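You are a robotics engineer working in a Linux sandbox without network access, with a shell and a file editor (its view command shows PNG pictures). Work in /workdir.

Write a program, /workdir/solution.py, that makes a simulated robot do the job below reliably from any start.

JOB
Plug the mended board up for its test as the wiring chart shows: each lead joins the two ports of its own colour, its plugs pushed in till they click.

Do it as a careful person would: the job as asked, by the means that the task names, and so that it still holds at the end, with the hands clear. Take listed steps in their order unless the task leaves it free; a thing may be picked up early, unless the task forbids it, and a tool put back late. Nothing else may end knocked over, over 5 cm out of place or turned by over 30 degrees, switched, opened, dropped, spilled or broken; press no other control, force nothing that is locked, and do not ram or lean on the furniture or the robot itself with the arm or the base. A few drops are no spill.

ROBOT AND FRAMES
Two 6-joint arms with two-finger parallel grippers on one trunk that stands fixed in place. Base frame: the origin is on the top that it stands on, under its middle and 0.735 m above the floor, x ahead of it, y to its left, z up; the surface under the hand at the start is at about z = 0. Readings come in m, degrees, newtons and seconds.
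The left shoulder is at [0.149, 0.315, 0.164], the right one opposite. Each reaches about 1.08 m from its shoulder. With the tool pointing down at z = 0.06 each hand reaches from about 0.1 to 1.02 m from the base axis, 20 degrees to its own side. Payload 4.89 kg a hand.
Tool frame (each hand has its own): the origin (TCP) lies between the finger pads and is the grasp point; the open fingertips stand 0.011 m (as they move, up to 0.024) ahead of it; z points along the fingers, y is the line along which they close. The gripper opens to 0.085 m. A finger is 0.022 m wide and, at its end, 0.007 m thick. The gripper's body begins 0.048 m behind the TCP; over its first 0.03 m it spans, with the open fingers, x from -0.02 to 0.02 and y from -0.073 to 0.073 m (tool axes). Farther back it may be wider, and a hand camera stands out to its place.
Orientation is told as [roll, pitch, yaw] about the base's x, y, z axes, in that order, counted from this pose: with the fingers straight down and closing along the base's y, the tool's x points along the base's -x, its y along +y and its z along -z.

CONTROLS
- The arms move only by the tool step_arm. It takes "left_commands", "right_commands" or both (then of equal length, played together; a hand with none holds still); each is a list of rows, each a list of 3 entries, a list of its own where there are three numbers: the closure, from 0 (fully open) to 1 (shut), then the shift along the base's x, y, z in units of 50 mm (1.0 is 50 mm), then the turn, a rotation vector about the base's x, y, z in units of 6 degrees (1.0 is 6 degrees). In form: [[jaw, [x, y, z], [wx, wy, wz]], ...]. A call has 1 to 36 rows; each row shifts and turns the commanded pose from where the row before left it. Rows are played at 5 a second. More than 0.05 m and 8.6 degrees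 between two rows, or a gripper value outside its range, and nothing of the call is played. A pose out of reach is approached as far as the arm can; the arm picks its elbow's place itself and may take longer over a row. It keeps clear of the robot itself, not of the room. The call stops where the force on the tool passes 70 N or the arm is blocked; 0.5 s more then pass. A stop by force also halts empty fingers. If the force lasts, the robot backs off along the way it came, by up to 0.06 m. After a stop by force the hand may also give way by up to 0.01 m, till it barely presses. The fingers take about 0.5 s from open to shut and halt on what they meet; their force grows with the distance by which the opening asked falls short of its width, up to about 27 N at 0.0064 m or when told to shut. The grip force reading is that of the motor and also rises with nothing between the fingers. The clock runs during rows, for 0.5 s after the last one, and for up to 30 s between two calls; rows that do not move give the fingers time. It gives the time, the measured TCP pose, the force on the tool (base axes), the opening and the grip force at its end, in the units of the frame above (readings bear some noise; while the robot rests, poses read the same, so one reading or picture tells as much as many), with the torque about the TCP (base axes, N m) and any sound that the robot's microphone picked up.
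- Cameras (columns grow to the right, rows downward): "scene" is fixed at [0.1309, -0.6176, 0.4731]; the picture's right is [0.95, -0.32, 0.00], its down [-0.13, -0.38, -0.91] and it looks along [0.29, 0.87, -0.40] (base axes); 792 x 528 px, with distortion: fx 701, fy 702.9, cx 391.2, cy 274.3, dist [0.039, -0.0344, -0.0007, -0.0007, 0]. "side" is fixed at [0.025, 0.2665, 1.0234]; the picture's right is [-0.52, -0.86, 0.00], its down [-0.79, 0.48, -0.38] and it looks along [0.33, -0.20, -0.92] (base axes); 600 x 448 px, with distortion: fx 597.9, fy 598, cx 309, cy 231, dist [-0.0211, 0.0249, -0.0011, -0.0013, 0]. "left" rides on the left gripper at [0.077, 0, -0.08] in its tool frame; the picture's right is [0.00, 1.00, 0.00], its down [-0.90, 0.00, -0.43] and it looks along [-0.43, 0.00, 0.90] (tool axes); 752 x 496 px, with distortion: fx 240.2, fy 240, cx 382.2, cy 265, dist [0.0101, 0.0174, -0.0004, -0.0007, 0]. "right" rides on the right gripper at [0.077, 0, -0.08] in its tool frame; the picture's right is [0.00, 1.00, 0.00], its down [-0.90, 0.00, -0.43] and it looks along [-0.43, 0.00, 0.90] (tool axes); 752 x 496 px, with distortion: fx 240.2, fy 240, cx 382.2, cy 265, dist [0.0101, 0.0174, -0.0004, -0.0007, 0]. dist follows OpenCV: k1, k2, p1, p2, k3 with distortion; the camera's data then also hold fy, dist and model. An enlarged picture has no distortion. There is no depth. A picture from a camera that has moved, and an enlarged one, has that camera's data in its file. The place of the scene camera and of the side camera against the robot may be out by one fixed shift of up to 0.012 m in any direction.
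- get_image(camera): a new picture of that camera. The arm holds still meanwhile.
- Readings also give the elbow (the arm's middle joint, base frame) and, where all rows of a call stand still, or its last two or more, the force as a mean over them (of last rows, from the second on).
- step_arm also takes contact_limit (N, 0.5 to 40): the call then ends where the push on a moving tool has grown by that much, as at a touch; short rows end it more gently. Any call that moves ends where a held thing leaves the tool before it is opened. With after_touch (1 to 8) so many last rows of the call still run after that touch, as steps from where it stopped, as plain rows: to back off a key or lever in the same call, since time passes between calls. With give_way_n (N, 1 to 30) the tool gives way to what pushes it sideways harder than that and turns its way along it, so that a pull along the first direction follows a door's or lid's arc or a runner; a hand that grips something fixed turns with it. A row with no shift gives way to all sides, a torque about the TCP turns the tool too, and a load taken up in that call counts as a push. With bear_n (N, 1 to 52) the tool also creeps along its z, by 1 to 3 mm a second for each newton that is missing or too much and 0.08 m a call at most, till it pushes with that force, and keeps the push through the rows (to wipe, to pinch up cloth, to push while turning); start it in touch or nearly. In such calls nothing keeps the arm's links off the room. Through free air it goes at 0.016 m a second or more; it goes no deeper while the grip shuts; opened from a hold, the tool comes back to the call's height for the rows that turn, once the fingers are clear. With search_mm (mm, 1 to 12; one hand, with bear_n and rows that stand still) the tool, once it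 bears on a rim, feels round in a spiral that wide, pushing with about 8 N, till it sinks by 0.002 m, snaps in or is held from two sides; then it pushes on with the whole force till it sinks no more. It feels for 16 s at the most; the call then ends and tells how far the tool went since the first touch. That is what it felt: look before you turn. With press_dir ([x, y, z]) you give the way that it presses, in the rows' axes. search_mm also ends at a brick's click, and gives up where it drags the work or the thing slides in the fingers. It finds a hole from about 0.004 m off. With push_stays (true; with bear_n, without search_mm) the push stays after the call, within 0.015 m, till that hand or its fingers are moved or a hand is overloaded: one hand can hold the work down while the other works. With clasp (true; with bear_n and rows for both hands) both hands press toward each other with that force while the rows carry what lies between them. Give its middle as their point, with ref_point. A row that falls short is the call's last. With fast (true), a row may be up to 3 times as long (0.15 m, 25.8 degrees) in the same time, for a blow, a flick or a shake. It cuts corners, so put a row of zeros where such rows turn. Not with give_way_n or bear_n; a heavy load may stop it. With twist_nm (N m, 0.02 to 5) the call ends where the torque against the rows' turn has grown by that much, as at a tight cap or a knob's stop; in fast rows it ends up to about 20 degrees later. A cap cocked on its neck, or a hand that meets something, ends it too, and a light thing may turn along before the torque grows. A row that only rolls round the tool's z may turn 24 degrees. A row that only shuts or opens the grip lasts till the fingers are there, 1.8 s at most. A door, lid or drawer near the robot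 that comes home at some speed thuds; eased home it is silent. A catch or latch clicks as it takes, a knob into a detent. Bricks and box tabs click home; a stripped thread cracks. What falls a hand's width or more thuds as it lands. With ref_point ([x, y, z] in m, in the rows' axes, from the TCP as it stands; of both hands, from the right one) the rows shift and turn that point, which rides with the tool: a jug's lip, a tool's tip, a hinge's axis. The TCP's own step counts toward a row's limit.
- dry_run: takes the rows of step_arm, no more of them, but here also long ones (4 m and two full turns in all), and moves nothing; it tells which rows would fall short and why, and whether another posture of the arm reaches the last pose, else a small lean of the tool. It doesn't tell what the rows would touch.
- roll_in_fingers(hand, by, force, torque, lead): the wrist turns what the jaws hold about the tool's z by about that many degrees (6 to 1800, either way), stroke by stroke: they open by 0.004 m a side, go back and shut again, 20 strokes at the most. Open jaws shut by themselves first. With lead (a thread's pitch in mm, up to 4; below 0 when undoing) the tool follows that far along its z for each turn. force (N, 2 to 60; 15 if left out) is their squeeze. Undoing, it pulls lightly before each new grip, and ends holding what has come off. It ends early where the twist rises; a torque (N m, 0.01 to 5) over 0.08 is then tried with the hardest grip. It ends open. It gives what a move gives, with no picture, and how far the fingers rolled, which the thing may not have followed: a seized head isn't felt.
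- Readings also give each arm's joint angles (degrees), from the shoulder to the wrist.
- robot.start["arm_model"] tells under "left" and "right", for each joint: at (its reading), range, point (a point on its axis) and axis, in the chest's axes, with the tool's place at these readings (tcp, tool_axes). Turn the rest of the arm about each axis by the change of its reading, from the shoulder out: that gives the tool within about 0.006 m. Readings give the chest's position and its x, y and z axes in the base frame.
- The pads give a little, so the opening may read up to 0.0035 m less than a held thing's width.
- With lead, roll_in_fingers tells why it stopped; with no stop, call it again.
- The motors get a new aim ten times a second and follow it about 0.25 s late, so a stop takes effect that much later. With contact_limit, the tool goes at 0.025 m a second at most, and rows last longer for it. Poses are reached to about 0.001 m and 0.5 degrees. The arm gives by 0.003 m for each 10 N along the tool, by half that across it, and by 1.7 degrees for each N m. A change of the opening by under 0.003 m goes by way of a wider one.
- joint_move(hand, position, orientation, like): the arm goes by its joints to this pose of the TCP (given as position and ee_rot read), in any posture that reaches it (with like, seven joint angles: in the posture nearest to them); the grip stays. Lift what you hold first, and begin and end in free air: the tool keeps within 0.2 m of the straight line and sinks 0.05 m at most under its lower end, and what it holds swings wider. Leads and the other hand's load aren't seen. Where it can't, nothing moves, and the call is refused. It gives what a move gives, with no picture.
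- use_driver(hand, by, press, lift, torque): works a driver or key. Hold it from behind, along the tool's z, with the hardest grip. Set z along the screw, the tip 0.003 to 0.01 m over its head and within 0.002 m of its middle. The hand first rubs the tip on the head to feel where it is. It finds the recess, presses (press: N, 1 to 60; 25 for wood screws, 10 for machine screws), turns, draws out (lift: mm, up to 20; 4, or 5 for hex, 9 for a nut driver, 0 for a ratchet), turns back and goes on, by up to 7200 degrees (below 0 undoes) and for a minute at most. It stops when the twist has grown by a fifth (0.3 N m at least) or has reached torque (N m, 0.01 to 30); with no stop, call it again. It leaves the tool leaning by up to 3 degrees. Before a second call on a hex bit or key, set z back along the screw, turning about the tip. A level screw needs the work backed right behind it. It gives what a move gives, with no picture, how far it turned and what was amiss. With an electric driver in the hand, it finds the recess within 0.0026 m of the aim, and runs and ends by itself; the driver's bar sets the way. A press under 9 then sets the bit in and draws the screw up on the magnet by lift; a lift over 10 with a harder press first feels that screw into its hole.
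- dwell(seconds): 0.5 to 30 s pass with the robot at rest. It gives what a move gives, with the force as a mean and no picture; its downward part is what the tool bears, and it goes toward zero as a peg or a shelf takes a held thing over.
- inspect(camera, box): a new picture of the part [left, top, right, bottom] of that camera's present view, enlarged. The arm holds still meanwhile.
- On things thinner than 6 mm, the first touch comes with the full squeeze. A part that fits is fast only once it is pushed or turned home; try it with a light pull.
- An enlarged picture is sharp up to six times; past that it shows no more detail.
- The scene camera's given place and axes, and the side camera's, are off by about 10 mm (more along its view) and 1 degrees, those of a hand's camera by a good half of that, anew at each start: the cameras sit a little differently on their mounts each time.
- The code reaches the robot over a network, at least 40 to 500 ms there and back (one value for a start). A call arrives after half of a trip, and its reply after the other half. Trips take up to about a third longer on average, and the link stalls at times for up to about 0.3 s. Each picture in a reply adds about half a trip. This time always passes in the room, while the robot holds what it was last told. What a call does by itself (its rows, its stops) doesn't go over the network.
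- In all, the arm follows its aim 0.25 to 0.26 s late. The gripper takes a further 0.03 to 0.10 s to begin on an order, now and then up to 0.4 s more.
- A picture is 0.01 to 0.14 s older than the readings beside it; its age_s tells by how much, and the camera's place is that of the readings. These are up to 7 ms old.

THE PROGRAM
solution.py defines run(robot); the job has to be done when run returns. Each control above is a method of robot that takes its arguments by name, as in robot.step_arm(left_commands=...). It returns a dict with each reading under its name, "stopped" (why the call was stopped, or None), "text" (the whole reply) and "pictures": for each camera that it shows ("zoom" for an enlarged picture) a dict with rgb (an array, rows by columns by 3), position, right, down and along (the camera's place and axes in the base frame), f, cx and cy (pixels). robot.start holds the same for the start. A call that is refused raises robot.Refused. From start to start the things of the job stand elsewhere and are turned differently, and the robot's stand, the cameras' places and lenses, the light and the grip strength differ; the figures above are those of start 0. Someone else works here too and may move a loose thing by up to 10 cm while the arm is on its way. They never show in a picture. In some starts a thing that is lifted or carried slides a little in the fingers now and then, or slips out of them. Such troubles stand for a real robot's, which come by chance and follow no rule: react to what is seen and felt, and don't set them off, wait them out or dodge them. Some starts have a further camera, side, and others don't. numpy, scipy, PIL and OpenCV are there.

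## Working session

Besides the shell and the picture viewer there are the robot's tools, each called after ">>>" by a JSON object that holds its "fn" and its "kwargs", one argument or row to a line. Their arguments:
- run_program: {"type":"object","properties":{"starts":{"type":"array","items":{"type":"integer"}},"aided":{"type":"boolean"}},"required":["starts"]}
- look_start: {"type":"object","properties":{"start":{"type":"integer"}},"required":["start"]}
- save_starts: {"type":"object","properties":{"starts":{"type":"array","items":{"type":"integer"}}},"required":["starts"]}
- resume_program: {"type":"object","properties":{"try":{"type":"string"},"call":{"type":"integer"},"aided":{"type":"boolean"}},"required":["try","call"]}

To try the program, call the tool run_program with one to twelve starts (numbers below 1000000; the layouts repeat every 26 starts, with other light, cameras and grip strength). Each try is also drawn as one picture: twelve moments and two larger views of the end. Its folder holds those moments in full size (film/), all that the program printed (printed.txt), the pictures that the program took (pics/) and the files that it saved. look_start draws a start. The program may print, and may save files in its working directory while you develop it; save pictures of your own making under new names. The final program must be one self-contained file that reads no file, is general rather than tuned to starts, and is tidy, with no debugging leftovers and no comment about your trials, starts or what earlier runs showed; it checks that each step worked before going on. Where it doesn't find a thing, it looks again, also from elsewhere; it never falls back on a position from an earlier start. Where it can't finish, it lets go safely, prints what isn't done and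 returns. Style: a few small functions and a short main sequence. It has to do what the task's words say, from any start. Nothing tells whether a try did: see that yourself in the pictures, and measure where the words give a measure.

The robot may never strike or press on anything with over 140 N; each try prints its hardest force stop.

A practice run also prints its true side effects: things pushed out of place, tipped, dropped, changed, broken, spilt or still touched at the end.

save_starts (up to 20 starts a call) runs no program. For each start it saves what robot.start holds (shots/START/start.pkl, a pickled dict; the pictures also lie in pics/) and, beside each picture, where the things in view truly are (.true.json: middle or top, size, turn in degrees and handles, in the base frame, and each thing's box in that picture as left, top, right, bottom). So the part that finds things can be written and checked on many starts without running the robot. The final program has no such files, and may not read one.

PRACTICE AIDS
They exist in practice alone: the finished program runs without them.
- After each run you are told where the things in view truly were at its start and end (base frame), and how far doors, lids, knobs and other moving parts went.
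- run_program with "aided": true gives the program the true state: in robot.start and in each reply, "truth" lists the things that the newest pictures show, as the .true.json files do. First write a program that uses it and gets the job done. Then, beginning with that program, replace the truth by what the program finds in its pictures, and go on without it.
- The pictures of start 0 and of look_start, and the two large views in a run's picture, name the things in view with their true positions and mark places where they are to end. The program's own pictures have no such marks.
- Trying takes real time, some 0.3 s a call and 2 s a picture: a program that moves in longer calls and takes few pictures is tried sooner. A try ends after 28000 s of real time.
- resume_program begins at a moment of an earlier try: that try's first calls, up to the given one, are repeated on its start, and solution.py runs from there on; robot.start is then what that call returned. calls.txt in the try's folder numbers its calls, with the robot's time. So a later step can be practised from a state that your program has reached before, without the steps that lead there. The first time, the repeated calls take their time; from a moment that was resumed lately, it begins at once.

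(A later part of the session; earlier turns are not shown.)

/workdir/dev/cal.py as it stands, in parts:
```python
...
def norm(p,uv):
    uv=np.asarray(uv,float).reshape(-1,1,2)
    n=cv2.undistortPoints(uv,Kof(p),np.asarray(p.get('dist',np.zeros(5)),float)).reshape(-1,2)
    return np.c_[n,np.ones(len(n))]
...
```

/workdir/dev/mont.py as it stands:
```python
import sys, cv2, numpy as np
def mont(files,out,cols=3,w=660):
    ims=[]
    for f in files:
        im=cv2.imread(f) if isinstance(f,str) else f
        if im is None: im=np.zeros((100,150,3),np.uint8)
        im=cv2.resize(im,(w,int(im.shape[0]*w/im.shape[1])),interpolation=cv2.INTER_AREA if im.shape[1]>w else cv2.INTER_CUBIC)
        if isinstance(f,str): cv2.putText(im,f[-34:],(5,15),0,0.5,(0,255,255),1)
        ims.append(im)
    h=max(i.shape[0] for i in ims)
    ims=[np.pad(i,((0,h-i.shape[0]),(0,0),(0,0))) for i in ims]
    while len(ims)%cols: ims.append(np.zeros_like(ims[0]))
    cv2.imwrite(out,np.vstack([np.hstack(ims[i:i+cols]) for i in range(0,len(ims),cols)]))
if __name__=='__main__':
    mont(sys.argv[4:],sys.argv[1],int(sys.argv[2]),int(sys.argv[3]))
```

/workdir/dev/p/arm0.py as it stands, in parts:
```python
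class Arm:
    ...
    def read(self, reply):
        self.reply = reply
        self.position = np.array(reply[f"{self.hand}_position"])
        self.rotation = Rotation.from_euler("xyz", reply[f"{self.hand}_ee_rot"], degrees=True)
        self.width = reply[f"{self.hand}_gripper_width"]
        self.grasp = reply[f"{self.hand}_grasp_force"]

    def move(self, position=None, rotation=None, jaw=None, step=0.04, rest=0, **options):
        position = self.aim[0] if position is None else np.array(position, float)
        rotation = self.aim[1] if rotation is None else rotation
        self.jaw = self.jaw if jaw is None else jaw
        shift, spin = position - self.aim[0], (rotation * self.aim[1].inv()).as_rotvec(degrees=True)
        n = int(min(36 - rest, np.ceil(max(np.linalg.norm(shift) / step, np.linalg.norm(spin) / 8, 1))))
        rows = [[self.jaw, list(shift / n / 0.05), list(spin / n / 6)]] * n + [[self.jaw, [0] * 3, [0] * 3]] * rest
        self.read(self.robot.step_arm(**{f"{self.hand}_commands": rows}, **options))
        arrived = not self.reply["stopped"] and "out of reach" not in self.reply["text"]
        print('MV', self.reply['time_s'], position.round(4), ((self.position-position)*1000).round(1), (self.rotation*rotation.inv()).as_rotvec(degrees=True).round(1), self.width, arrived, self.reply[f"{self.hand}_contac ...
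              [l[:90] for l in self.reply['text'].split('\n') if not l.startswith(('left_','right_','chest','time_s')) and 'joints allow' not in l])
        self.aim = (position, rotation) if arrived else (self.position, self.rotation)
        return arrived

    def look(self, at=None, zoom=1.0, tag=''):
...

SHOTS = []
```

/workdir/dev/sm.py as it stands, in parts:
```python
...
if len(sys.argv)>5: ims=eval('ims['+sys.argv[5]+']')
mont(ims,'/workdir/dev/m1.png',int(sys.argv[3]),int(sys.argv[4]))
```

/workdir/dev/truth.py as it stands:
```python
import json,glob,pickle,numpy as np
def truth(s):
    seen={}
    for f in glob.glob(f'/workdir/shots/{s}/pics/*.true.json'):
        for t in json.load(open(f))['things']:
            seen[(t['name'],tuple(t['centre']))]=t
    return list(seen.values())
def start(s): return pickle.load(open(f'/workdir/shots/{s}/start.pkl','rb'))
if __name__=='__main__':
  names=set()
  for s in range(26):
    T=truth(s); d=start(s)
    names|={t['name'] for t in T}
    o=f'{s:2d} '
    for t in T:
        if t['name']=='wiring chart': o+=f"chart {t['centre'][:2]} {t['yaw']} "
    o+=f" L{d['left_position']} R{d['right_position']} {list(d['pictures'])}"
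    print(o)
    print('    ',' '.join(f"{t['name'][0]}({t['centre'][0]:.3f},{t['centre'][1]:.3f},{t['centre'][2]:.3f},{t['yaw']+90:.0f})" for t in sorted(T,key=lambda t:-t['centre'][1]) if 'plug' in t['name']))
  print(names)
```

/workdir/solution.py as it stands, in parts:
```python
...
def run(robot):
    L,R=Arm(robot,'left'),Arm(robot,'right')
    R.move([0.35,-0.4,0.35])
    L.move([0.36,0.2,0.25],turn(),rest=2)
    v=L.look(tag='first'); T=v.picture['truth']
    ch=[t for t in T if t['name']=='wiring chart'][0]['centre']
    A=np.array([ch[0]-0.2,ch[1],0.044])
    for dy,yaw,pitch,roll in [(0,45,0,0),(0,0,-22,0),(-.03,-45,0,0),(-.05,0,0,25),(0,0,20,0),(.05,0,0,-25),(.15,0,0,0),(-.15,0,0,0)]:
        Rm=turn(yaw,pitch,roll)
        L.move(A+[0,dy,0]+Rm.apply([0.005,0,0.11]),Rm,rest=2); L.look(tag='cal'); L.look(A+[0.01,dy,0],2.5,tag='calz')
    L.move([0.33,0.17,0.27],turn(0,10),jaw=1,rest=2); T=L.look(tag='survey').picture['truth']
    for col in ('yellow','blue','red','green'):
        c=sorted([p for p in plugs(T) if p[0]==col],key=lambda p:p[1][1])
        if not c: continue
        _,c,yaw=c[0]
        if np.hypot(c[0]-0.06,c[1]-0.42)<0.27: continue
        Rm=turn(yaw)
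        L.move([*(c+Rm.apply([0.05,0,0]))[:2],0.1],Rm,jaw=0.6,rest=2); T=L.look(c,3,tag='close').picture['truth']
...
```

```bash
cd /workdir; cat > dev/lay.py <<'E'
import sys; sys.path[:0]=['dev']
from truth import *
import cv2
ims=[]
COL={'red':(0,0,220),'green':(0,160,0),'blue':(220,80,0),'yellow':(0,190,220)}
PU={'red':[-.066,-.255],'yellow':[-.022,-.15],'green':[.022,.15],'blue':[.066,.255]}
for s in range(26):
    T=truth(s); tr=[t for t in T if t['name']=='red scrap tray']
    face,yc=tr[0]['centre'][0]+.07,tr[0]['centre'][1]-.425
    im=np.full((420,800,3),255,np.uint8)
    px=lambda x,y:(int(600-y*1000),int(480-x*1000))
    cv2.circle(im,px(0.06,0.42),250,(200,200,200),1); cv2.circle(im,px(0.06,0.42),80,(150,150,150),-1); cv2.circle(im,px(0,0),55,(150,150,150),-1)
    for c in PU:
        for u in PU[c]: cv2.rectangle(im,px(face,yc+u-.014),px(face+.018,yc+u+.014),COL[c],-1)
    o=f'{s:2d} f{face:.2f} y{yc:.2f} '
    for t in sorted(T,key=lambda t:-t['centre'][1]):
        c=t['name'].split()[0]
        if t['name'].endswith(' plug'):
            cv2.drawContours(im,[cv2.boxPoints((px(*t['centre'][:2]),(18,38),-(t['yaw']+90))).astype(int)],0,COL[c],-1)
            o+=f"{c[0]}({(t['centre'][1]-yc)*1000:4.0f},{(face-t['centre'][0])*1000:3.0f}{'*' if np.hypot(t['centre'][0]-.06,t['centre'][1]-.42)<.26 else ' '}) "
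        if t['name'].endswith(' lead'):
            cv2.polylines(im,[np.array([px(*q[:2]) for q in t['corners']])],False,COL[c],3)
    cv2.putText(im,str(s),(10,40),0,1.3,(0,0,0),2); cv2.rectangle(im,(0,0),(799,419),(0,0,0),2)
    ims.append(im); print(o)
from mont import mont
mont(ims,'dev/m1.png',5,400)
E
python3 dev/lay.py
```

```text
 0 f0.39 y0.17 g( 188,156*) g( 140,136*) r(  79, 78 ) r(  28, 71 ) b(-124, 42 ) b(-175, 31 ) y(-221, 49 ) y(-273, 44 ) 
 1 f0.44 y0.17 g( 244,142*) g( 198,118 ) r(  51, 46 ) r(   0, 54 ) b( -44, 73 ) b( -96, 70 ) y(-251, 51 ) y(-302, 38 ) 
 2 f0.44 y0.22 g( 192, 73 ) g( 145, 95 ) r(  82, 95 ) r(  39,123 ) b(  -0, 60 ) b( -52, 58 ) y(-160,101 ) y(-211,110 ) 
 3 f0.39 y0.17 g( 227, 31 ) g( 176, 37 ) r(  42, 88 ) r(   0,119 ) b(  -2, 22 ) b( -54, 26 ) y(-209, 59 ) y(-254, 33 ) 
 4 f0.39 y0.17 g( 273, 56 ) g( 208, 24 ) r( 134, 25 ) r( 101, 77 ) b(  39, 21 ) b( -13, 30 ) y(-162, 38 ) y(-213, 26 ) 
 5 f0.44 y0.17 g( 182,115 ) g( 137,104 ) r(  89, 49 ) r(  38, 60 ) b( -58, 70 ) b(-106, 71 ) y(-172, 39 ) y(-221, 40 ) 
 6 f0.39 y0.17 g( 239, 36 ) g( 189, 26 ) r( 124,110*) r(  85, 93 ) b( -64, 40 ) b(-114, 25 ) y(-195, 81 ) y(-246, 73 ) 
 7 f0.39 y0.17 g( 281, 57 ) g( 234, 33 ) r(  81,116 ) r(  33, 96 ) b(-108, 22 ) y(-151,121 ) b(-157, 38 ) y(-202,117 ) 
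 8 f0.39 y0.17 g( 276, 29 ) g( 225, 40 ) r(  57, 44 ) r(   5, 42 ) b( -41, 77 ) b( -93, 77 ) y(-157,103 ) y(-208, 93 ) 
 9 f0.44 y0.22 g( 223, 35 ) g( 178, 60 ) r(  45,126 ) r(  -3,106 ) b( -73,102 ) b(-124, 90 ) y(-194,108 ) y(-244, 93 ) 
10 f0.39 y0.17 g( 254, 49 ) g( 202, 46 ) r(  53, 65 ) r(   8, 90 ) b( -18, 29 ) b( -70, 29 ) y(-148, 69 ) y(-199, 78 ) 
11 f0.39 y0.22 g( 241, 35 ) g( 191, 49 ) r(  47,110 ) r(  -4,117 ) b( -95, 43 ) b(-144, 60 ) y(-150,167 ) y(-195,194 ) 
12 f0.39 y0.17 g( 195, 40 ) g( 143, 40 ) r(  50, 56 ) r(   3, 34 ) b( -88, 48 ) b(-139, 39 ) y(-223, 45 ) y(-272, 63 ) 
13 f0.44 y0.17 g( 251,103 ) g( 199, 99 ) r( 146, 65 ) r(  95, 59 ) b( -29,104 ) b( -79,114 ) y(-164, 90 ) y(-216, 92 ) 
14 f0.39 y0.17 g( 278, 48 ) g( 227, 40 ) r( 107, 96 ) r(  56,105 ) b( -99,119 ) b(-140, 77 ) y(-206,107 ) y(-253,126 ) 
15 f0.39 y0.17 g( 178, 80 ) g( 129, 61 ) r(  84, 40 ) r(  33, 33 ) b( -47, 81 ) b( -93, 56 ) y(-180,109 ) y(-232,109 ) 
16 f0.44 y0.17 g( 230,157*) g( 185,129*) r( 115, 79 ) r(  69,104 ) b(   7, 61 ) b( -44, 68 ) y(-181, 49 ) y(-229, 27 ) 
17 f0.44 y0.22 g( 227,111 ) g( 181, 88 ) r( 125, 61 ) r(  75, 45 ) b( -17,116 ) b( -67,131 ) y(-140, 58 ) y(-190, 45 ) 
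18 f0.44 y0.17 g( 192, 89 ) g( 145,112 ) r(  84, 38 ) r(  32, 37 ) b( -28, 60 ) b( -80, 58 ) y(-166,160 ) y(-218,152 ) Traceback (most recent call last):
  File "/workdir/dev/lay.py", line 9, in <module>
    face,yc=tr[0]['centre'][0]+.07,tr[0]['centre'][1]-.425
            ~~^^^
IndexError: list index out of range
```

View /workdir/dev/m1.png

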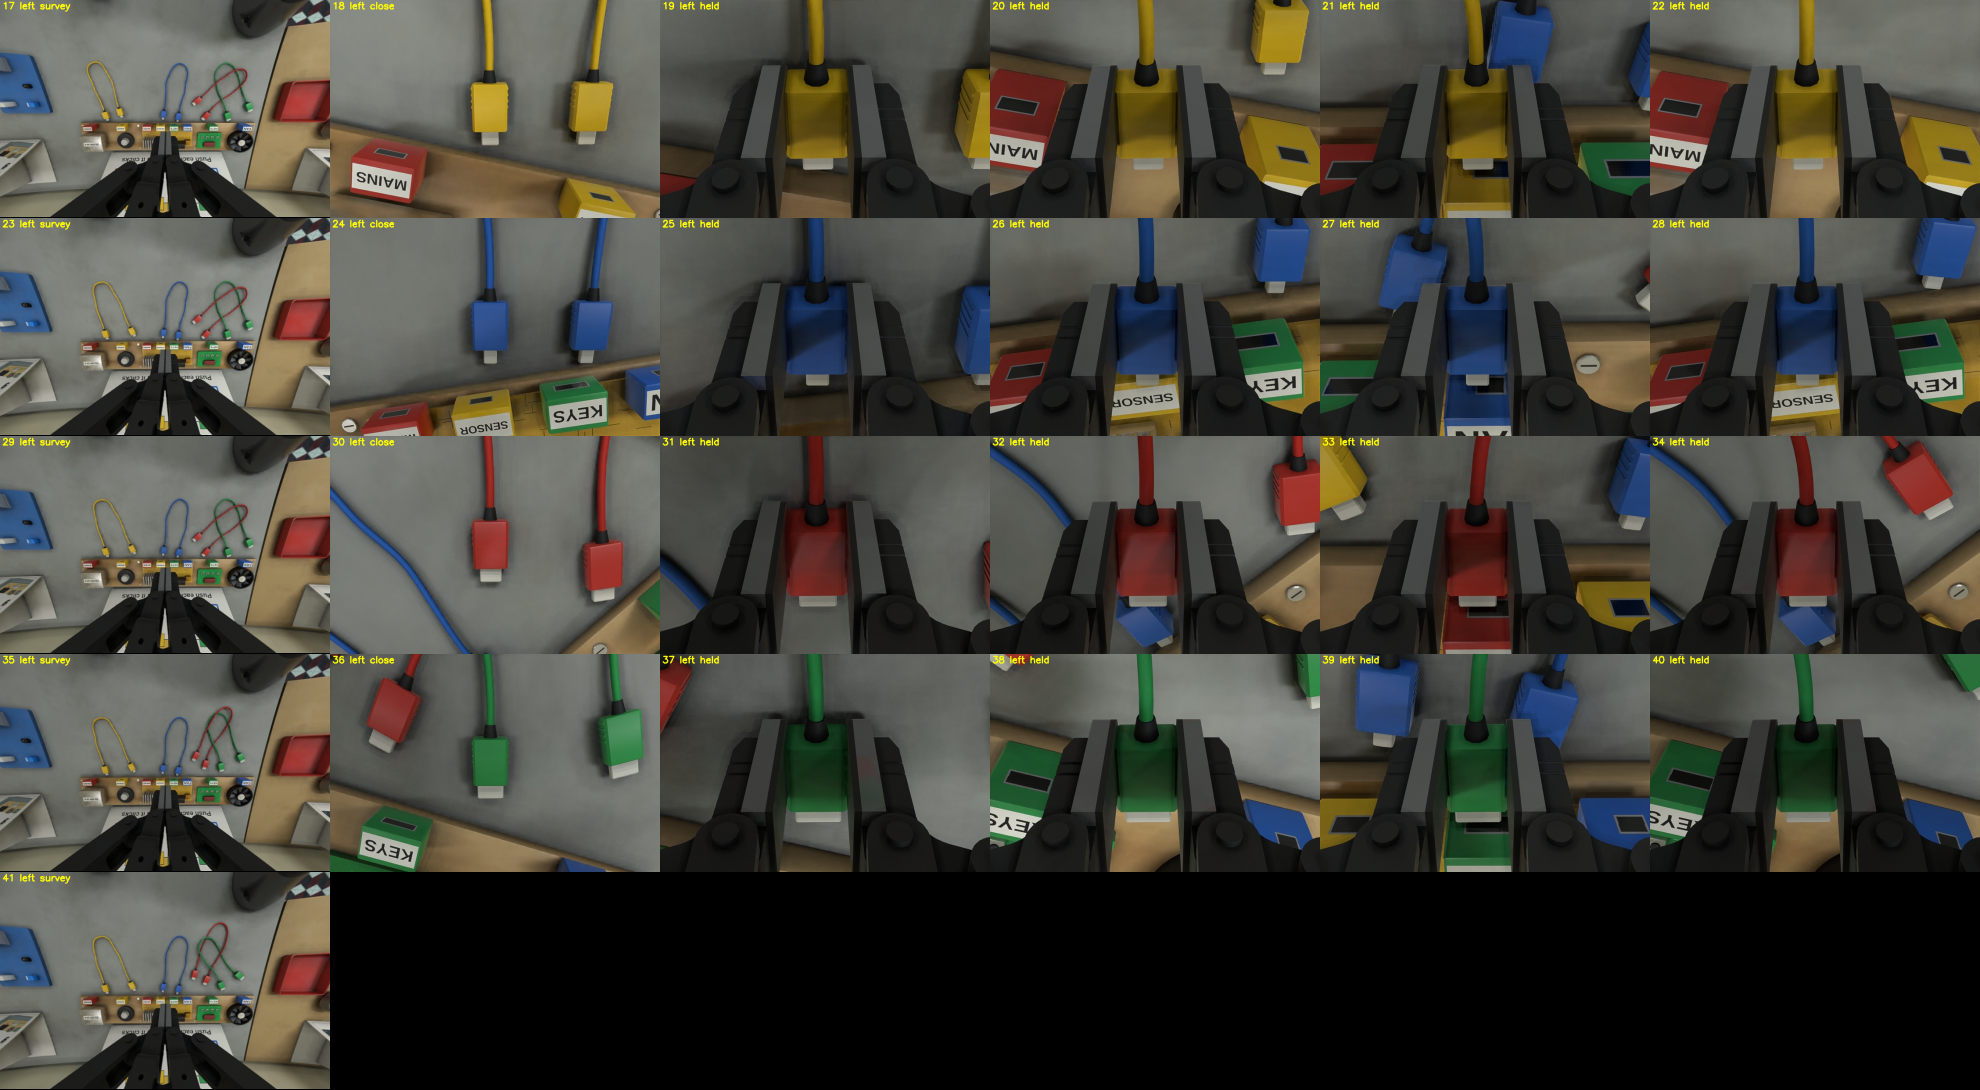

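```bash
cd /workdir; python3 - <<'E'
s=open('dev/lay.py').read()
s=s.replace("    face,yc=tr[0]['centre'][0]+.07,tr[0]['centre'][1]-.425\n","""    if tr: face,yc=tr[0]['centre'][0]+.07,tr[0]['centre'][1]-.425
    else:
        ch=[t for t in T if t['name']=='wiring chart'][0]['centre']; face,yc=round((ch[0]-.2-.39)/.05)*.05+.39,round((ch[1]-.17)/.05)*.05+.17
""")
open('dev/lay.py','w').write(s)
E
python3 dev/lay.py | tail -7
```

```text
19 f0.44 y0.27 g( 231,133*) g( 185,109 ) r( 135,104 ) r(  87, 87 ) b(  82, 25 ) b(  38, 54 ) y(-221, 48 ) y(-264, 78 ) 
20 f0.39 y0.17 g( 203, 94*) g( 161, 59 ) r(  79,103 ) r(  30,124 ) b( -79,109 ) b(-122, 79 ) y(-129,142 ) y(-180,149 ) 
21 f0.39 y0.17 g( 193, 84*) g( 146, 61 ) r(  88,135*) r(  43,108 ) b( -47,106 ) b( -95, 88 ) y(-238, 83 ) y(-287, 66 ) 
22 f0.39 y0.17 g( 287, 47 ) g( 237, 61 ) r(  50, 94 ) r(  -1,105 ) b( -98, 59 ) b(-148, 73 ) y(-197, 99 ) y(-249,100 ) 
23 f0.39 y0.17 g( 180,171*) g( 132,151*) r(  79, 79 ) r(  33,102 ) b( -49, 46 ) b( -94, 21 ) y(-217, 65 ) y(-263, 87 ) 
24 f0.39 y0.17 g( 205,101*) g( 159, 77 ) r(  73,123 ) r(  59, 99 ) b(  31, 38 ) b( -18, 55 ) y(-216, 37 ) y(-268, 37 ) 
25 f0.39 y0.17 g( 133, 20 ) r(  94,116 ) g(  81, 26 ) r(  56, 84 ) b(  28, 88 ) b( -48, 99 ) y(-225, 83 ) y(-268,112 ) 
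```

View /workdir/dev/m1.png

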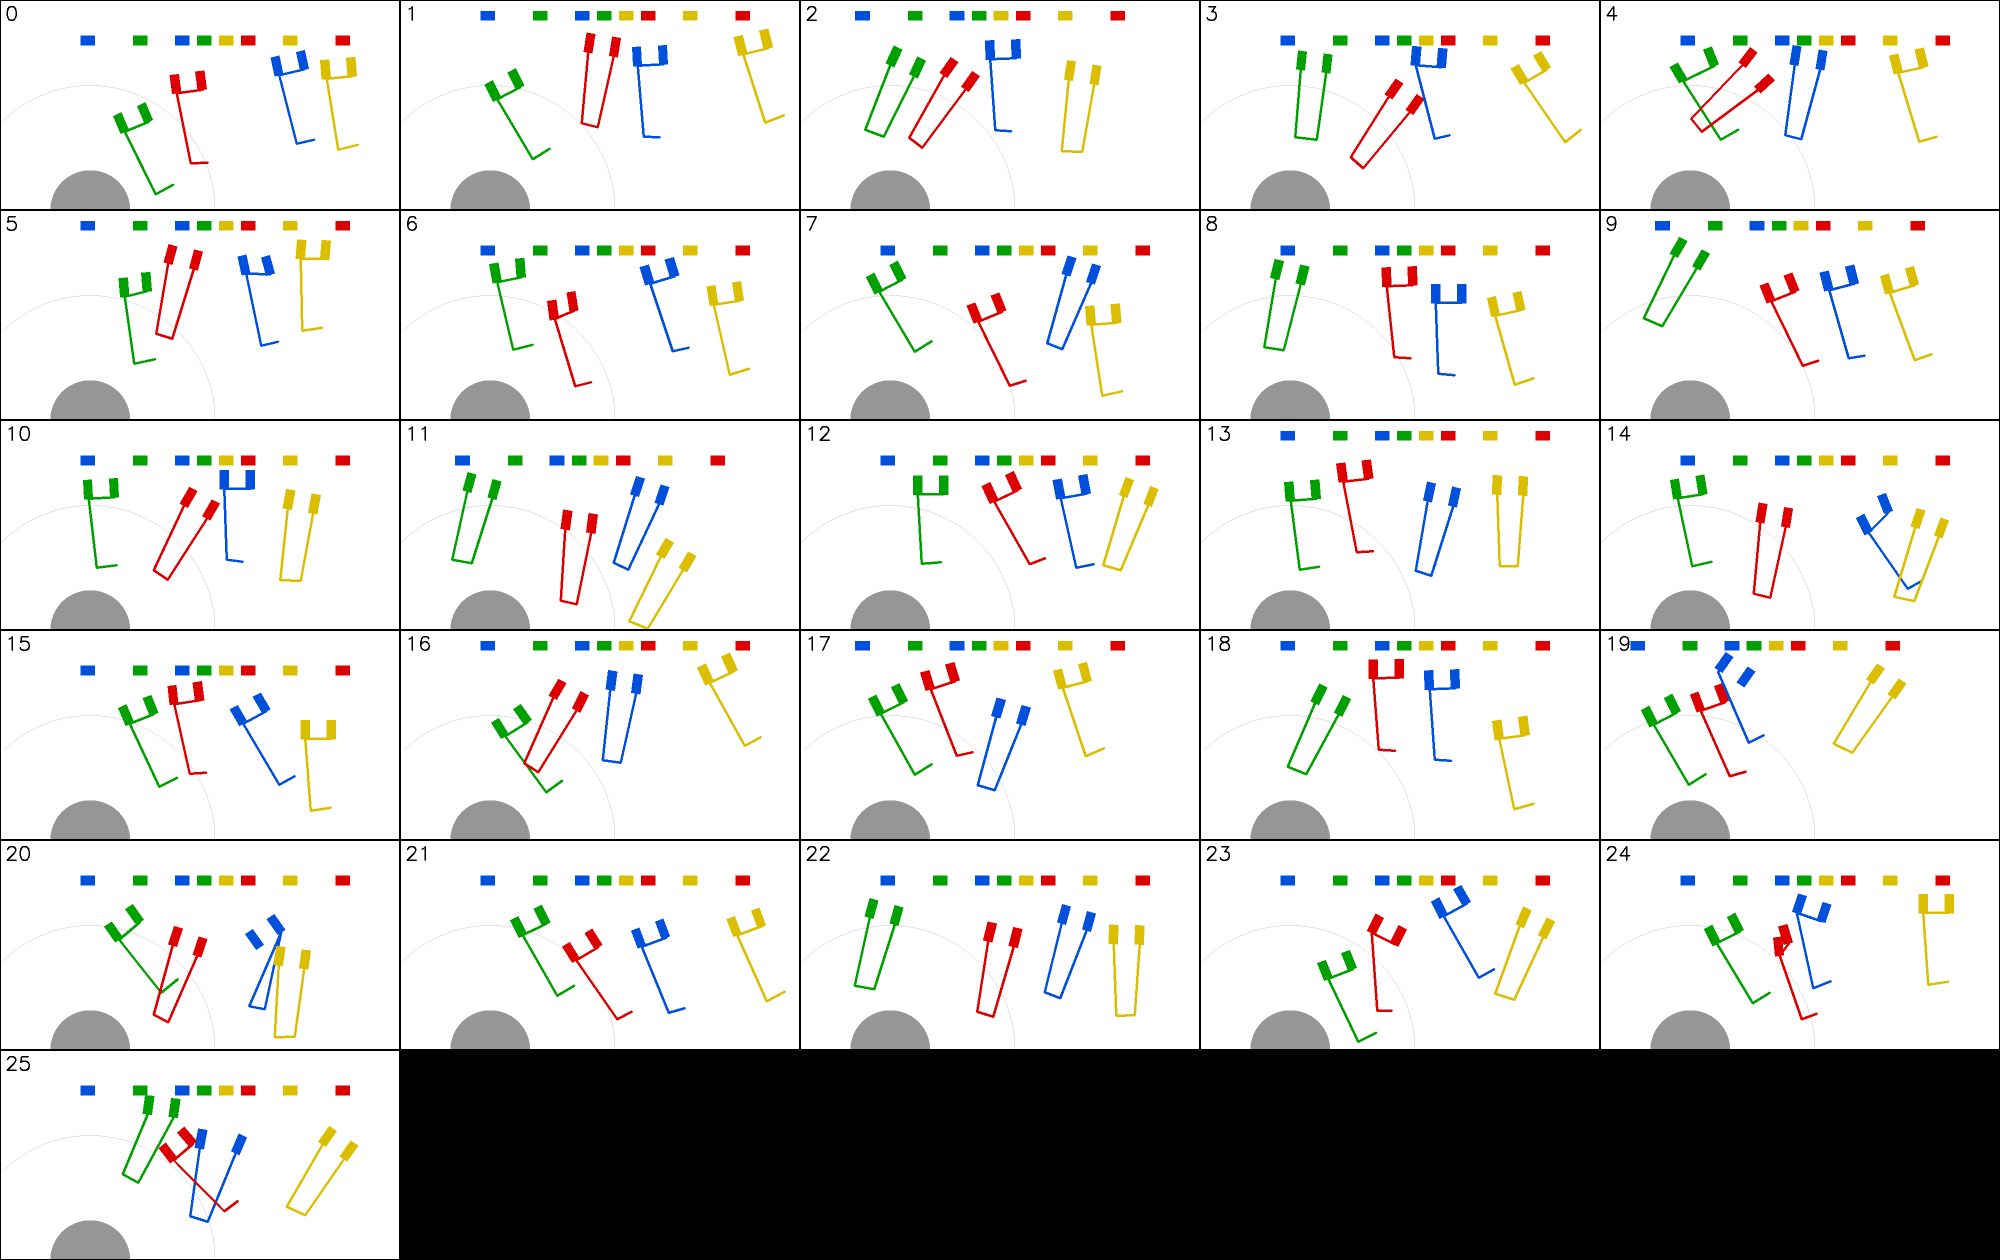

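```bash
cd /workdir; cat > dev/t_slip.py <<'E'
import sys,pickle,numpy as np
for d in sys.argv[1:]:
    S=pickle.load(open(d+'/shots.pkl','rb')); o=d[-7:]
    for s in S:
        if s['tag']=='close': print(o); o='       '
        if s['tag']=='held':
            P=[t for t in s['truth'] if t['name'].endswith('plug')]
            if not P: o+=' none'; continue
            t=min(P,key=lambda t:np.linalg.norm(t['centre']-s['tcp']))
            q=(t['centre']-s['tcp'])@s['rot']*1000
            o+=f" {t['name'][0]}({q[0]:.1f},{q[1]:.1f},{q[2]:.1f},{t['tilt']},w{s['width']*1000:.1f})"
    print(o)
E
python3 dev/t_slip.py runs/011*; sed -i "s/^        print('MV', /        log('MV', /" solution.py dev/p/arm0.py; for f in solution.py dev/p/arm0.py; do sed -i "s/^SHOTS = \[\]/SHOTS = []\ndef log(*a): print(*a,file=open('log.txt','a'))/" $f; done; python3 - <<'E'
s=open('/workdir/solution.py').read()
s=s.replace("; L.look(A+[0.01,dy,0],2.5,tag='calz')","")
s=s.replace("    ch=[t for t in T if t['name']=='wiring chart'][0]['centre']\n    A=np.array([ch[0]-0.2,ch[1],0.044])","    tr=[t for t in T if t['name']=='red scrap tray'][0]['centre']\n    A=np.array([tr[0]+.07,tr[1]-.425,0.044])")
open('/workdir/solution.py','w').write(s)
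E
```

```text
_start1
        y(6.4,0.2,-18.2,90,w17.7) y(6.5,-0.1,-18.3,90,w17.7) y(6.1,0.5,-18.0,90,w17.7) y(6.7,-0.1,-18.0,90,w17.7)
        b(7.7,-0.4,-19.9,90,w17.8) b(7.6,-0.5,-20.3,90,w17.8) b(7.5,-0.1,-19.5,90,w17.8) b(7.0,0.4,-20.4,90,w17.8)
        r(7.8,-0.2,-20.1,90,w18.1) r(7.4,0.5,-19.9,90,w18.1) r(7.6,-0.2,-19.4,90,w18.1) r(7.2,0.1,-20.4,90,w18.1)
_start2
        y(7.0,0.4,-19.1,91,w17.7) y(6.2,0.4,-18.9,91,w17.7) y(6.3,0.2,-18.8,91,w17.7) y(6.3,0.5,-18.8,91,w17.7)
        b(6.5,-0.4,-18.4,91,w18.3) b(6.4,-0.1,-18.3,91,w18.3) b(6.3,0.2,-18.9,91,w18.3) b(6.0,0.4,-18.9,91,w18.3)
        r(5.5,0.5,-19.0,90,w18.2) r(6.2,0.1,-19.3,90,w18.2) r(5.9,-0.3,-18.2,90,w18.2) r(5.5,-0.3,-18.6,90,w18.2)
        g(6.7,-0.6,-20.3,91,w18.6) g(6.0,-0.2,-20.2,91,w18.0) g(6.8,-0.3,-20.2,91,w18.0) g(5.9,0.1,-19.7,91,w18.0)
_start3
        y(6.8,0.2,-20.4,90,w17.9) y(6.4,0.2,-20.8,90,w17.9) y(6.4,-0.1,-20.0,89,w17.9) y(6.7,-0.1,-20.7,93,w17.9)
        b(6.0,0.1,-20.1,90,w18.2) b(5.5,0.0,-20.2,90,w18.2) b(6.3,0.5,-20.0,90,w18.2) b(5.6,-0.2,-19.8,90,w18.2)
        r(6.9,-0.5,-21.8,90,w18.2) r(7.4,0.4,-21.8,90,w18.2) r(6.7,0.2,-21.7,90,w18.2) r(7.4,0.5,-21.6,90,w18.2)
        g(6.6,-0.4,-20.3,90,w17.9) g(6.7,0.1,-20.7,90,w17.9) g(6.6,0.4,-19.9,90,w17.9) g(6.2,-0.8,-20.2,90,w17.9)
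_start4
        y(5.3,-0.3,-19.4,90,w17.9) y(5.6,-0.5,-18.8,90,w17.9) y(5.6,0.3,-19.1,90,w17.9) y(6.0,0.2,-18.7,90,w17.9)
        b(5.2,-0.4,-20.0,90,w18.1) b(5.3,-0.2,-20.0,90,w18.1) b(6.1,-0.0,-19.9,90,w18.1) b(6.1,0.1,-19.5,90,w18.1)
        r(7.3,-0.5,-20.5,89,w17.9) r(7.5,-0.5,-20.4,89,w17.9) r(7.3,-0.3,-20.2,90,w17.9) r(7.1,-0.4,-20.3,89,w17.9)
        g(6.3,-0.1,-20.1,88,w17.8) g(5.7,0.3,-19.6,88,w17.8) g(5.8,0.2,-20.2,88,w17.8) g(6.6,-0.1,-19.6,88,w17.8)
```

>>> {"fn": "run_program", "kwargs": {
  "starts": [5,6,7,8,9,10,19,24],
  "aided": true
}}

```text
start 5: the program crashed; ended at 7 s after 3 calls; force stops 0; side effects: none; picture: runs/012_start5/film.png
truly, at the start (base frame, m): blue lead middle [0.274, 0.069, 0.003]; blue plug middle [0.37, 0.112, 0.006], turned -78.0 degrees; blue plug middle [0.369, 0.064, 0.006], turned -74.0 degrees; green lead middle [0.234, 0.319, 0.004]; green plug middle [0.325, 0.352, 0.006], turned -86.0 degrees; green plug middle [0.336, 0.307, 0.006], turned -86.0 degrees; yellow lead middle [0.303, -0.022, 0.003]; yellow plug middle [0.401, -0.002, 0.006], turned -95.0 degrees; yellow plug middle [0.4, -0.051, 0.006], turned -95.0 degrees; red lead middle [0.291, 0.258, 0.003]; red plug middle [0.391, 0.259, 0.006], turned -106.0 degrees; red plug middle [0.38, 0.208, 0.006], turned -105.0 degrees; red scrap tray middle [0.37, 0.595, 0.014], turned -90.0 degrees; wiring chart middle [0.645, 0.166, 0.133], turned -88.0 degrees; new copper stator middle [0.46, 0.715, 0.019], turned -90.0 degrees; burnt stator middle [0.285, 0.715, 0.019], turned -90.0 degrees
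truly, at the end (base frame, m): blue lead middle [0.274, 0.069, 0.003]; blue plug middle [0.37, 0.112, 0.006], turned -78.0 degrees; blue plug middle [0.369, 0.064, 0.006], turned -74.0 degrees; green lead middle [0.234, 0.319, 0.004]; green plug middle [0.325, 0.352, 0.006], turned -86.0 degrees; green plug middle [0.336, 0.307, 0.006], turned -86.0 degrees; yellow lead middle [0.303, -0.022, 0.003]; yellow plug middle [0.401, -0.002, 0.006], turned -95.0 degrees; yellow plug middle [0.4, -0.051, 0.006], turned -95.0 degrees; red lead middle [0.291, 0.258, 0.003]; red plug middle [0.391, 0.259, 0.006], turned -106.0 degrees; red plug middle [0.38, 0.208, 0.006], turned -105.0 degrees; wiring chart middle [0.645, 0.166, 0.133], turned -88.0 degrees; white block capacitor middle [0.375, -0.32, 0.018], turned -90.0 degrees; finned heat sink middle [0.265, -0.305, 0.02], turned -90.0 degrees; blue parts carrier middle [0.32, -0.285, 0.005], turned -90.0 degrees
Traceback (most recent call last):
  File "solution.py", line 143, in run
    tr=[t for t in T if t['name']=='red scrap tray'][0]['centre']
       ~~~~~~~~~~~~~~~~~~~~~~~~~~~~~~~~~~~~~~~~~~~~~^^^
IndexError: list index out of range

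start 6: the program crashed; ended at 7 s after 3 calls; force stops 0; side effects: none; picture: runs/012_start6/film.png
truly, at the start (base frame, m): blue lead middle [0.264, 0.053, 0.003]; blue plug middle [0.35, 0.106, 0.006], turned -73.0 degrees; blue plug middle [0.365, 0.056, 0.006], turned -73.0 degrees; green lead middle [0.263, 0.368, 0.003]; green plug middle [0.354, 0.409, 0.006], turned -80.0 degrees; green plug middle [0.364, 0.359, 0.006], turned -85.0 degrees; yellow lead middle [0.216, -0.066, 0.003]; yellow plug middle [0.309, -0.025, 0.006], turned -81.0 degrees; yellow plug middle [0.317, -0.076, 0.006], turned -81.0 degrees; red lead middle [0.193, 0.254, 0.003]; red plug middle [0.28, 0.294, 0.006], turned -82.0 degrees; red plug middle [0.297, 0.255, 0.006], turned -81.0 degrees; wiring chart middle [0.6, 0.162, 0.133], turned -89.0 degrees; new copper stator middle [0.41, 0.715, 0.019], turned -90.0 degrees; red scrap tray middle [0.32, 0.595, 0.014], turned -90.0 degrees; burnt stator middle [0.235, 0.715, 0.019], turned -90.0 degrees
truly, at the end (base frame, m): blue lead middle [0.264, 0.053, 0.003]; blue plug middle [0.35, 0.106, 0.006], turned -73.0 degrees; blue plug middle [0.365, 0.056, 0.006], turned -73.0 degrees; green lead middle [0.263, 0.368, 0.003]; green plug middle [0.354, 0.409, 0.006], turned -80.0 degrees; green plug middle [0.364, 0.359, 0.006], turned -85.0 degrees; yellow lead middle [0.216, -0.066, 0.003]; yellow plug middle [0.309, -0.025, 0.006], turned -81.0 degrees; yellow plug middle [0.317, -0.076, 0.006], turned -81.0 degrees; red lead middle [0.193, 0.254, 0.003]; red plug middle [0.28, 0.294, 0.006], turned -82.0 degrees; red plug middle [0.297, 0.255, 0.006], turned -81.0 degrees; wiring chart middle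 [0.6, 0.162, 0.133], turned -89.0 degrees; power board leaflet middle [0.549, -0.49, 0.133], turned -90.0 degrees; white block capacitor middle [0.325, -0.32, 0.018], turned -90.0 degrees; blue relay middle [0.325, -0.25, 0.014], turned -90.0 degrees
Traceback (most recent call last):
  File "solution.py", line 143, in run
    tr=[t for t in T if t['name']=='red scrap tray'][0]['centre']
       ~~~~~~~~~~~~~~~~~~~~~~~~~~~~~~~~~~~~~~~~~~~~~^^^
IndexError: list index out of range

start 7: the program crashed; ended at 7 s after 3 calls; force stops 0; side effects: none; picture: runs/012_start7/film.png
truly, at the start (base frame, m): blue lead middle [0.267, 0.067, 0.003]; blue plug middle [0.368, 0.062, 0.006], turned -108.0 degrees; blue plug middle [0.352, 0.013, 0.006], turned -108.0 degrees; green lead middle [0.259, 0.382, 0.003]; green plug middle [0.333, 0.451, 0.006], turned -62.0 degrees; green plug middle [0.357, 0.404, 0.006], turned -62.0 degrees; yellow lead middle [0.174, -0.015, 0.003]; yellow plug middle [0.269, 0.019, 0.006], turned -85.0 degrees; yellow plug middle [0.273, -0.032, 0.006], turned -85.0 degrees; red lead middle [0.193, 0.19, 0.003]; red plug middle [0.274, 0.251, 0.006], turned -68.0 degrees; red plug middle [0.294, 0.203, 0.006], turned -68.0 degrees; new copper stator middle [0.41, 0.715, 0.019], turned -90.0 degrees; wiring chart middle [0.593, 0.17, 0.133], turned -90.0 degrees; red scrap tray middle [0.32, 0.595, 0.014], turned -90.0 degrees; blower motor leaflet middle [0.584, 0.88, 0.133], turned -90.0 degrees
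truly, at the end (base frame, m): blue lead middle [0.267, 0.067, 0.003]; blue plug middle [0.368, 0.062, 0.006], turned -108.0 degrees; blue plug middle [0.352, 0.013, 0.006], turned -108.0 degrees; green lead middle [0.259, 0.382, 0.003]; green plug middle [0.333, 0.451, 0.006], turned -62.0 degrees; green plug middle [0.357, 0.404, 0.006], turned -62.0 degrees; yellow lead middle [0.174, -0.015, 0.003]; yellow plug middle [0.269, 0.019, 0.006], turned -85.0 degrees; yellow plug middle [0.273, -0.032, 0.006], turned -85.0 degrees; red lead middle [0.193, 0.19, 0.003]; red plug middle [0.274, 0.251, 0.006], turned -68.0 degrees; red plug middle [0.294, 0.203, 0.006], turned -68.0 degrees; wiring chart middle [0.593, 0.17, 0.133], turned -90.0 degrees; white block capacitor middle [0.325, -0.32, 0.018], turned -90.0 degrees; power board leaflet middle [0.549, -0.49, 0.133], turned -90.0 degrees; blue relay middle [0.325, -0.25, 0.014], turned -90.0 degrees
Traceback (most recent call last):
  File "solution.py", line 143, in run
    tr=[t for t in T if t['name']=='red scrap tray'][0]['centre']
       ~~~~~~~~~~~~~~~~~~~~~~~~~~~~~~~~~~~~~~~~~~~~~^^^
IndexError: list index out of range

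start 8: the program crashed; ended at 7 s after 3 calls; force stops 0; side effects: none; picture: runs/012_start8/film.png
truly, at the start (base frame, m): blue lead middle [0.215, 0.103, 0.003]; blue plug middle [0.313, 0.129, 0.006], turned -90.0 degrees; blue plug middle [0.313, 0.077, 0.006], turned -90.0 degrees; green lead middle [0.26, 0.441, 0.003]; green plug middle [0.361, 0.446, 0.006], turned -103.0 degrees; green plug middle [0.35, 0.395, 0.006], turned -103.0 degrees; yellow lead middle [0.196, -0.032, 0.003]; yellow plug middle [0.287, 0.013, 0.006], turned -78.0 degrees; yellow plug middle [0.297, -0.038, 0.006], turned -78.0 degrees; red lead middle [0.249, 0.198, 0.003]; red plug middle [0.346, 0.227, 0.006], turned -88.0 degrees; red plug middle [0.348, 0.175, 0.006], turned -88.0 degrees; wiring chart middle [0.598, 0.147, 0.133], turned -89.0 degrees; red scrap tray middle [0.32, 0.595, 0.014], turned -90.0 degrees; new copper stator middle [0.41, 0.715, 0.019], turned -90.0 degrees; burnt stator middle [0.235, 0.715, 0.019], turned -90.0 degrees
truly, at the end (base frame, m): blue lead middle [0.215, 0.103, 0.003]; blue plug middle [0.313, 0.129, 0.006], turned -90.0 degrees; blue plug middle [0.313, 0.077, 0.006], turned -90.0 degrees; green lead middle [0.26, 0.441, 0.003]; green plug middle [0.361, 0.446, 0.006], turned -103.0 degrees; green plug middle [0.35, 0.395, 0.006], turned -103.0 degrees; yellow lead middle [0.196, -0.032, 0.003]; yellow plug middle [0.287, 0.013, 0.006], turned -78.0 degrees; yellow plug middle [0.297, -0.038, 0.006], turned -78.0 degrees; red lead middle [0.249, 0.198, 0.003]; red plug middle [0.346, 0.227, 0.006], turned -88.0 degrees; red plug middle [0.348, 0.175, 0.006], turned -88.0 degrees; wiring chart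 middle [0.598, 0.147, 0.133], turned -89.0 degrees; white block capacitor middle [0.325, -0.32, 0.018], turned -90.0 degrees; power board leaflet middle [0.549, -0.49, 0.133], turned -90.0 degrees; blue relay middle [0.325, -0.25, 0.014], turned -90.0 degrees
Traceback (most recent call last):
  File "solution.py", line 143, in run
    tr=[t for t in T if t['name']=='red scrap tray'][0]['centre']
       ~~~~~~~~~~~~~~~~~~~~~~~~~~~~~~~~~~~~~~~~~~~~~^^^
IndexError: list index out of range

start 9: the program crashed; ended at 6 s after 3 calls; force stops 0; side effects: none; picture: runs/012_start9/film.png
truly, at the start (base frame, m): blue lead middle [0.249, 0.098, 0.003]; blue plug middle [0.338, 0.147, 0.006], turned -76.0 degrees; blue plug middle [0.35, 0.096, 0.006], turned -76.0 degrees; green lead middle [0.307, 0.468, 0.003]; green plug middle [0.405, 0.443, 0.006], turned -119.0 degrees; green plug middle [0.38, 0.398, 0.006], turned -119.0 degrees; yellow lead middle [0.246, -0.027, 0.003]; yellow plug middle [0.332, 0.026, 0.006], turned -74.0 degrees; yellow plug middle [0.347, -0.024, 0.006], turned -74.0 degrees; red lead middle [0.233, 0.204, 0.003]; red plug middle [0.314, 0.265, 0.006], turned -68.0 degrees; red plug middle [0.334, 0.217, 0.006], turned -68.0 degrees; red scrap tray middle [0.37, 0.645, 0.014], turned -90.0 degrees; new copper stator middle [0.46, 0.765, 0.019], turned -90.0 degrees; burnt stator middle [0.285, 0.765, 0.019], turned -90.0 degrees; blue relay middle [0.375, -0.2, 0.014], turned -90.0 degrees
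truly, at the end (base frame, m): blue lead middle [0.249, 0.098, 0.003]; blue plug middle [0.338, 0.147, 0.006], turned -76.0 degrees; blue plug middle [0.35, 0.096, 0.006], turned -76.0 degrees; green lead middle [0.307, 0.468, 0.003]; green plug middle [0.405, 0.443, 0.006], turned -119.0 degrees; green plug middle [0.38, 0.398, 0.006], turned -119.0 degrees; yellow lead middle [0.246, -0.027, 0.003]; yellow plug middle [0.332, 0.026, 0.006], turned -74.0 degrees; yellow plug middle [0.347, -0.024, 0.006], turned -74.0 degrees; red lead middle [0.233, 0.204, 0.003]; red plug middle [0.314, 0.265, 0.006], turned -68.0 degrees; red plug middle [0.334, 0.217, 0.006], turned -68.0 degrees; wiring chart middle [0.642, 0.239, 0.133], turned -90.0 degrees; white block capacitor middle [0.375, -0.27, 0.018], turned -90.0 degrees; power board leaflet middle [0.599, -0.44, 0.133], turned -90.0 degrees; finned heat sink middle [0.265, -0.255, 0.02], turned -90.0 degrees
Traceback (most recent call last):
  File "solution.py", line 143, in run
    tr=[t for t in T if t['name']=='red scrap tray'][0]['centre']
       ~~~~~~~~~~~~~~~~~~~~~~~~~~~~~~~~~~~~~~~~~~~~~^^^
IndexError: list index out of range

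start 10: the program crashed; ended at 7 s after 3 calls; force stops 0; side effects: none; picture: runs/012_start10/film.png
truly, at the start (base frame, m): blue lead middle [0.263, 0.126, 0.003]; blue plug middle [0.361, 0.152, 0.006], turned -90.0 degrees; blue plug middle [0.361, 0.1, 0.006], turned -90.0 degrees; green lead middle [0.246, 0.392, 0.003]; green plug middle [0.341, 0.424, 0.006], turned -87.0 degrees; green plug middle [0.344, 0.372, 0.006], turned -87.0 degrees; yellow lead middle [0.22, 0.013, 0.003]; yellow plug middle [0.321, 0.022, 0.006], turned -100.0 degrees; yellow plug middle [0.312, -0.029, 0.006], turned -100.0 degrees; red lead middle [0.227, 0.248, 0.003]; red plug middle [0.325, 0.223, 0.006], turned -119.0 degrees; red plug middle [0.3, 0.178, 0.006], turned -119.0 degrees; wiring chart middle [0.593, 0.17, 0.133], turned -90.0 degrees; new copper stator middle [0.41, 0.715, 0.019], turned -90.0 degrees; red scrap tray middle [0.32, 0.595, 0.014], turned -90.0 degrees; burnt stator middle [0.235, 0.715, 0.019], turned -90.0 degrees
truly, at the end (base frame, m): blue lead middle [0.263, 0.126, 0.003]; blue plug middle [0.361, 0.152, 0.006], turned -90.0 degrees; blue plug middle [0.361, 0.1, 0.006], turned -90.0 degrees; green lead middle [0.246, 0.392, 0.003]; green plug middle [0.341, 0.424, 0.006], turned -87.0 degrees; green plug middle [0.344, 0.372, 0.006], turned -87.0 degrees; yellow lead middle [0.22, 0.013, 0.003]; yellow plug middle [0.321, 0.022, 0.006], turned -100.0 degrees; yellow plug middle [0.312, -0.029, 0.006], turned -100.0 degrees; red lead middle [0.227, 0.248, 0.003]; red plug middle [0.325, 0.223, 0.006], turned -119.0 degrees; red plug middle [0.3, 0.178, 0.006], turned -119.0 degrees; wiring chart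 middle [0.593, 0.17, 0.133], turned -90.0 degrees; white block capacitor middle [0.325, -0.32, 0.018], turned -90.0 degrees; power board leaflet middle [0.549, -0.49, 0.133], turned -90.0 degrees; blue relay middle [0.325, -0.25, 0.014], turned -90.0 degrees
Traceback (most recent call last):
  File "solution.py", line 143, in run
    tr=[t for t in T if t['name']=='red scrap tray'][0]['centre']
       ~~~~~~~~~~~~~~~~~~~~~~~~~~~~~~~~~~~~~~~~~~~~~^^^
IndexError: list index out of range

start 19: the program crashed; ended at 8 s after 3 calls; force stops 0; side effects: none; picture: runs/012_start19/film.png
truly, at the start (base frame, m): blue lead middle [0.318, 0.316, 0.003]; blue plug middle [0.415, 0.352, 0.006], turned -124.0 degrees; blue plug middle [0.386, 0.308, 0.006], turned -124.0 degrees; green lead middle [0.232, 0.434, 0.003]; green plug middle [0.307, 0.501, 0.006], turned -63.0 degrees; green plug middle [0.331, 0.455, 0.006], turned -63.0 degrees; yellow lead middle [0.296, 0.083, 0.003]; yellow plug middle [0.392, 0.049, 0.006], turned -125.0 degrees; yellow plug middle [0.362, 0.006, 0.006], turned -125.0 degrees; red lead middle [0.253, 0.348, 0.003]; red plug middle [0.336, 0.405, 0.006], turned -70.0 degrees; red plug middle [0.353, 0.357, 0.006], turned -70.0 degrees; wiring chart middle [0.646, 0.277, 0.133], turned -91.0 degrees; burnt stator middle [0.285, 0.815, 0.019], turned -90.0 degrees; blue relay middle [0.375, -0.15, 0.014], turned -90.0 degrees; round buzzer middle [0.32, -0.15, 0.011], turned -90.0 degrees
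truly, at the end (base frame, m): blue lead middle [0.318, 0.316, 0.003]; blue plug middle [0.415, 0.352, 0.006], turned -124.0 degrees; blue plug middle [0.386, 0.308, 0.006], turned -124.0 degrees; green lead middle [0.232, 0.434, 0.003]; green plug middle [0.307, 0.501, 0.006], turned -63.0 degrees; green plug middle [0.331, 0.455, 0.006], turned -63.0 degrees; yellow lead middle [0.296, 0.083, 0.003]; yellow plug middle [0.392, 0.049, 0.006], turned -125.0 degrees; yellow plug middle [0.362, 0.006, 0.006], turned -125.0 degrees; red lead middle [0.253, 0.348, 0.003]; red plug middle [0.336, 0.405, 0.006], turned -70.0 degrees; red plug middle [0.353, 0.357, 0.006], turned -70.0 degrees; wiring chart middle [0.646, 0.277, 0.133], turned -91.0 degrees; power board leaflet middle [0.599, -0.39, 0.133], turned -90.0 degrees; white block capacitor middle [0.375, -0.22, 0.018], turned -90.0 degrees; finned heat sink middle [0.265, -0.205, 0.02], turned -90.0 degrees
Traceback (most recent call last):
  File "solution.py", line 143, in run
    tr=[t for t in T if t['name']=='red scrap tray'][0]['centre']
       ~~~~~~~~~~~~~~~~~~~~~~~~~~~~~~~~~~~~~~~~~~~~~^^^
IndexError: list index out of range

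start 24: the program crashed; ended at 7 s after 3 calls; force stops 0; side effects: none; picture: runs/012_start24/film.png
truly, at the start (base frame, m): blue lead middle [0.25, 0.174, 0.003]; blue plug middle [0.352, 0.201, 0.006], turned -109.0 degrees; blue plug middle [0.335, 0.152, 0.006], turned -109.0 degrees; green lead middle [0.215, 0.307, 0.003]; green plug middle [0.289, 0.375, 0.006], turned -62.0 degrees; green plug middle [0.313, 0.329, 0.006], turned -63.0 degrees; yellow lead middle [0.255, -0.072, 0.003]; yellow plug middle [0.353, -0.046, 0.006], turned -90.0 degrees; yellow plug middle [0.353, -0.098, 0.006], turned -90.0 degrees; red lead middle [0.186, 0.208, 0.003]; red plug middle [0.267, 0.243, 0.006], turned -84.0 degrees; red plug middle [0.291, 0.229, 0.006], turned -73.0 degrees; burnt stator middle [0.235, 0.715, 0.019], turned -90.0 degrees; new copper stator middle [0.41, 0.715, 0.019], turned -90.0 degrees; wiring chart middle [0.596, 0.155, 0.133], turned -89.0 degrees; red scrap tray middle [0.32, 0.595, 0.014], turned -90.0 degrees
truly, at the end (base frame, m): blue lead middle [0.25, 0.174, 0.003]; blue plug middle [0.352, 0.201, 0.006], turned -109.0 degrees; blue plug middle [0.335, 0.152, 0.006], turned -109.0 degrees; green lead middle [0.215, 0.307, 0.003]; green plug middle [0.289, 0.375, 0.006], turned -62.0 degrees; green plug middle [0.313, 0.329, 0.006], turned -63.0 degrees; yellow lead middle [0.255, -0.072, 0.003]; yellow plug middle [0.353, -0.046, 0.006], turned -90.0 degrees; yellow plug middle [0.353, -0.098, 0.006], turned -90.0 degrees; red lead middle [0.186, 0.208, 0.003]; red plug middle [0.267, 0.243, 0.006], turned -84.0 degrees; red plug middle [0.291, 0.229, 0.006], turned -73.0 degrees; wiring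 chart middle [0.596, 0.155, 0.133], turned -89.0 degrees; white block capacitor middle [0.325, -0.32, 0.018], turned -90.0 degrees; power board leaflet middle [0.549, -0.49, 0.133], turned -90.0 degrees; blue relay middle [0.325, -0.25, 0.014], turned -90.0 degrees
Traceback (most recent call last):
  File "solution.py", line 143, in run
    tr=[t for t in T if t['name']=='red scrap tray'][0]['centre']
       ~~~~~~~~~~~~~~~~~~~~~~~~~~~~~~~~~~~~~~~~~~~~~^^^
IndexError: list index out of range
```

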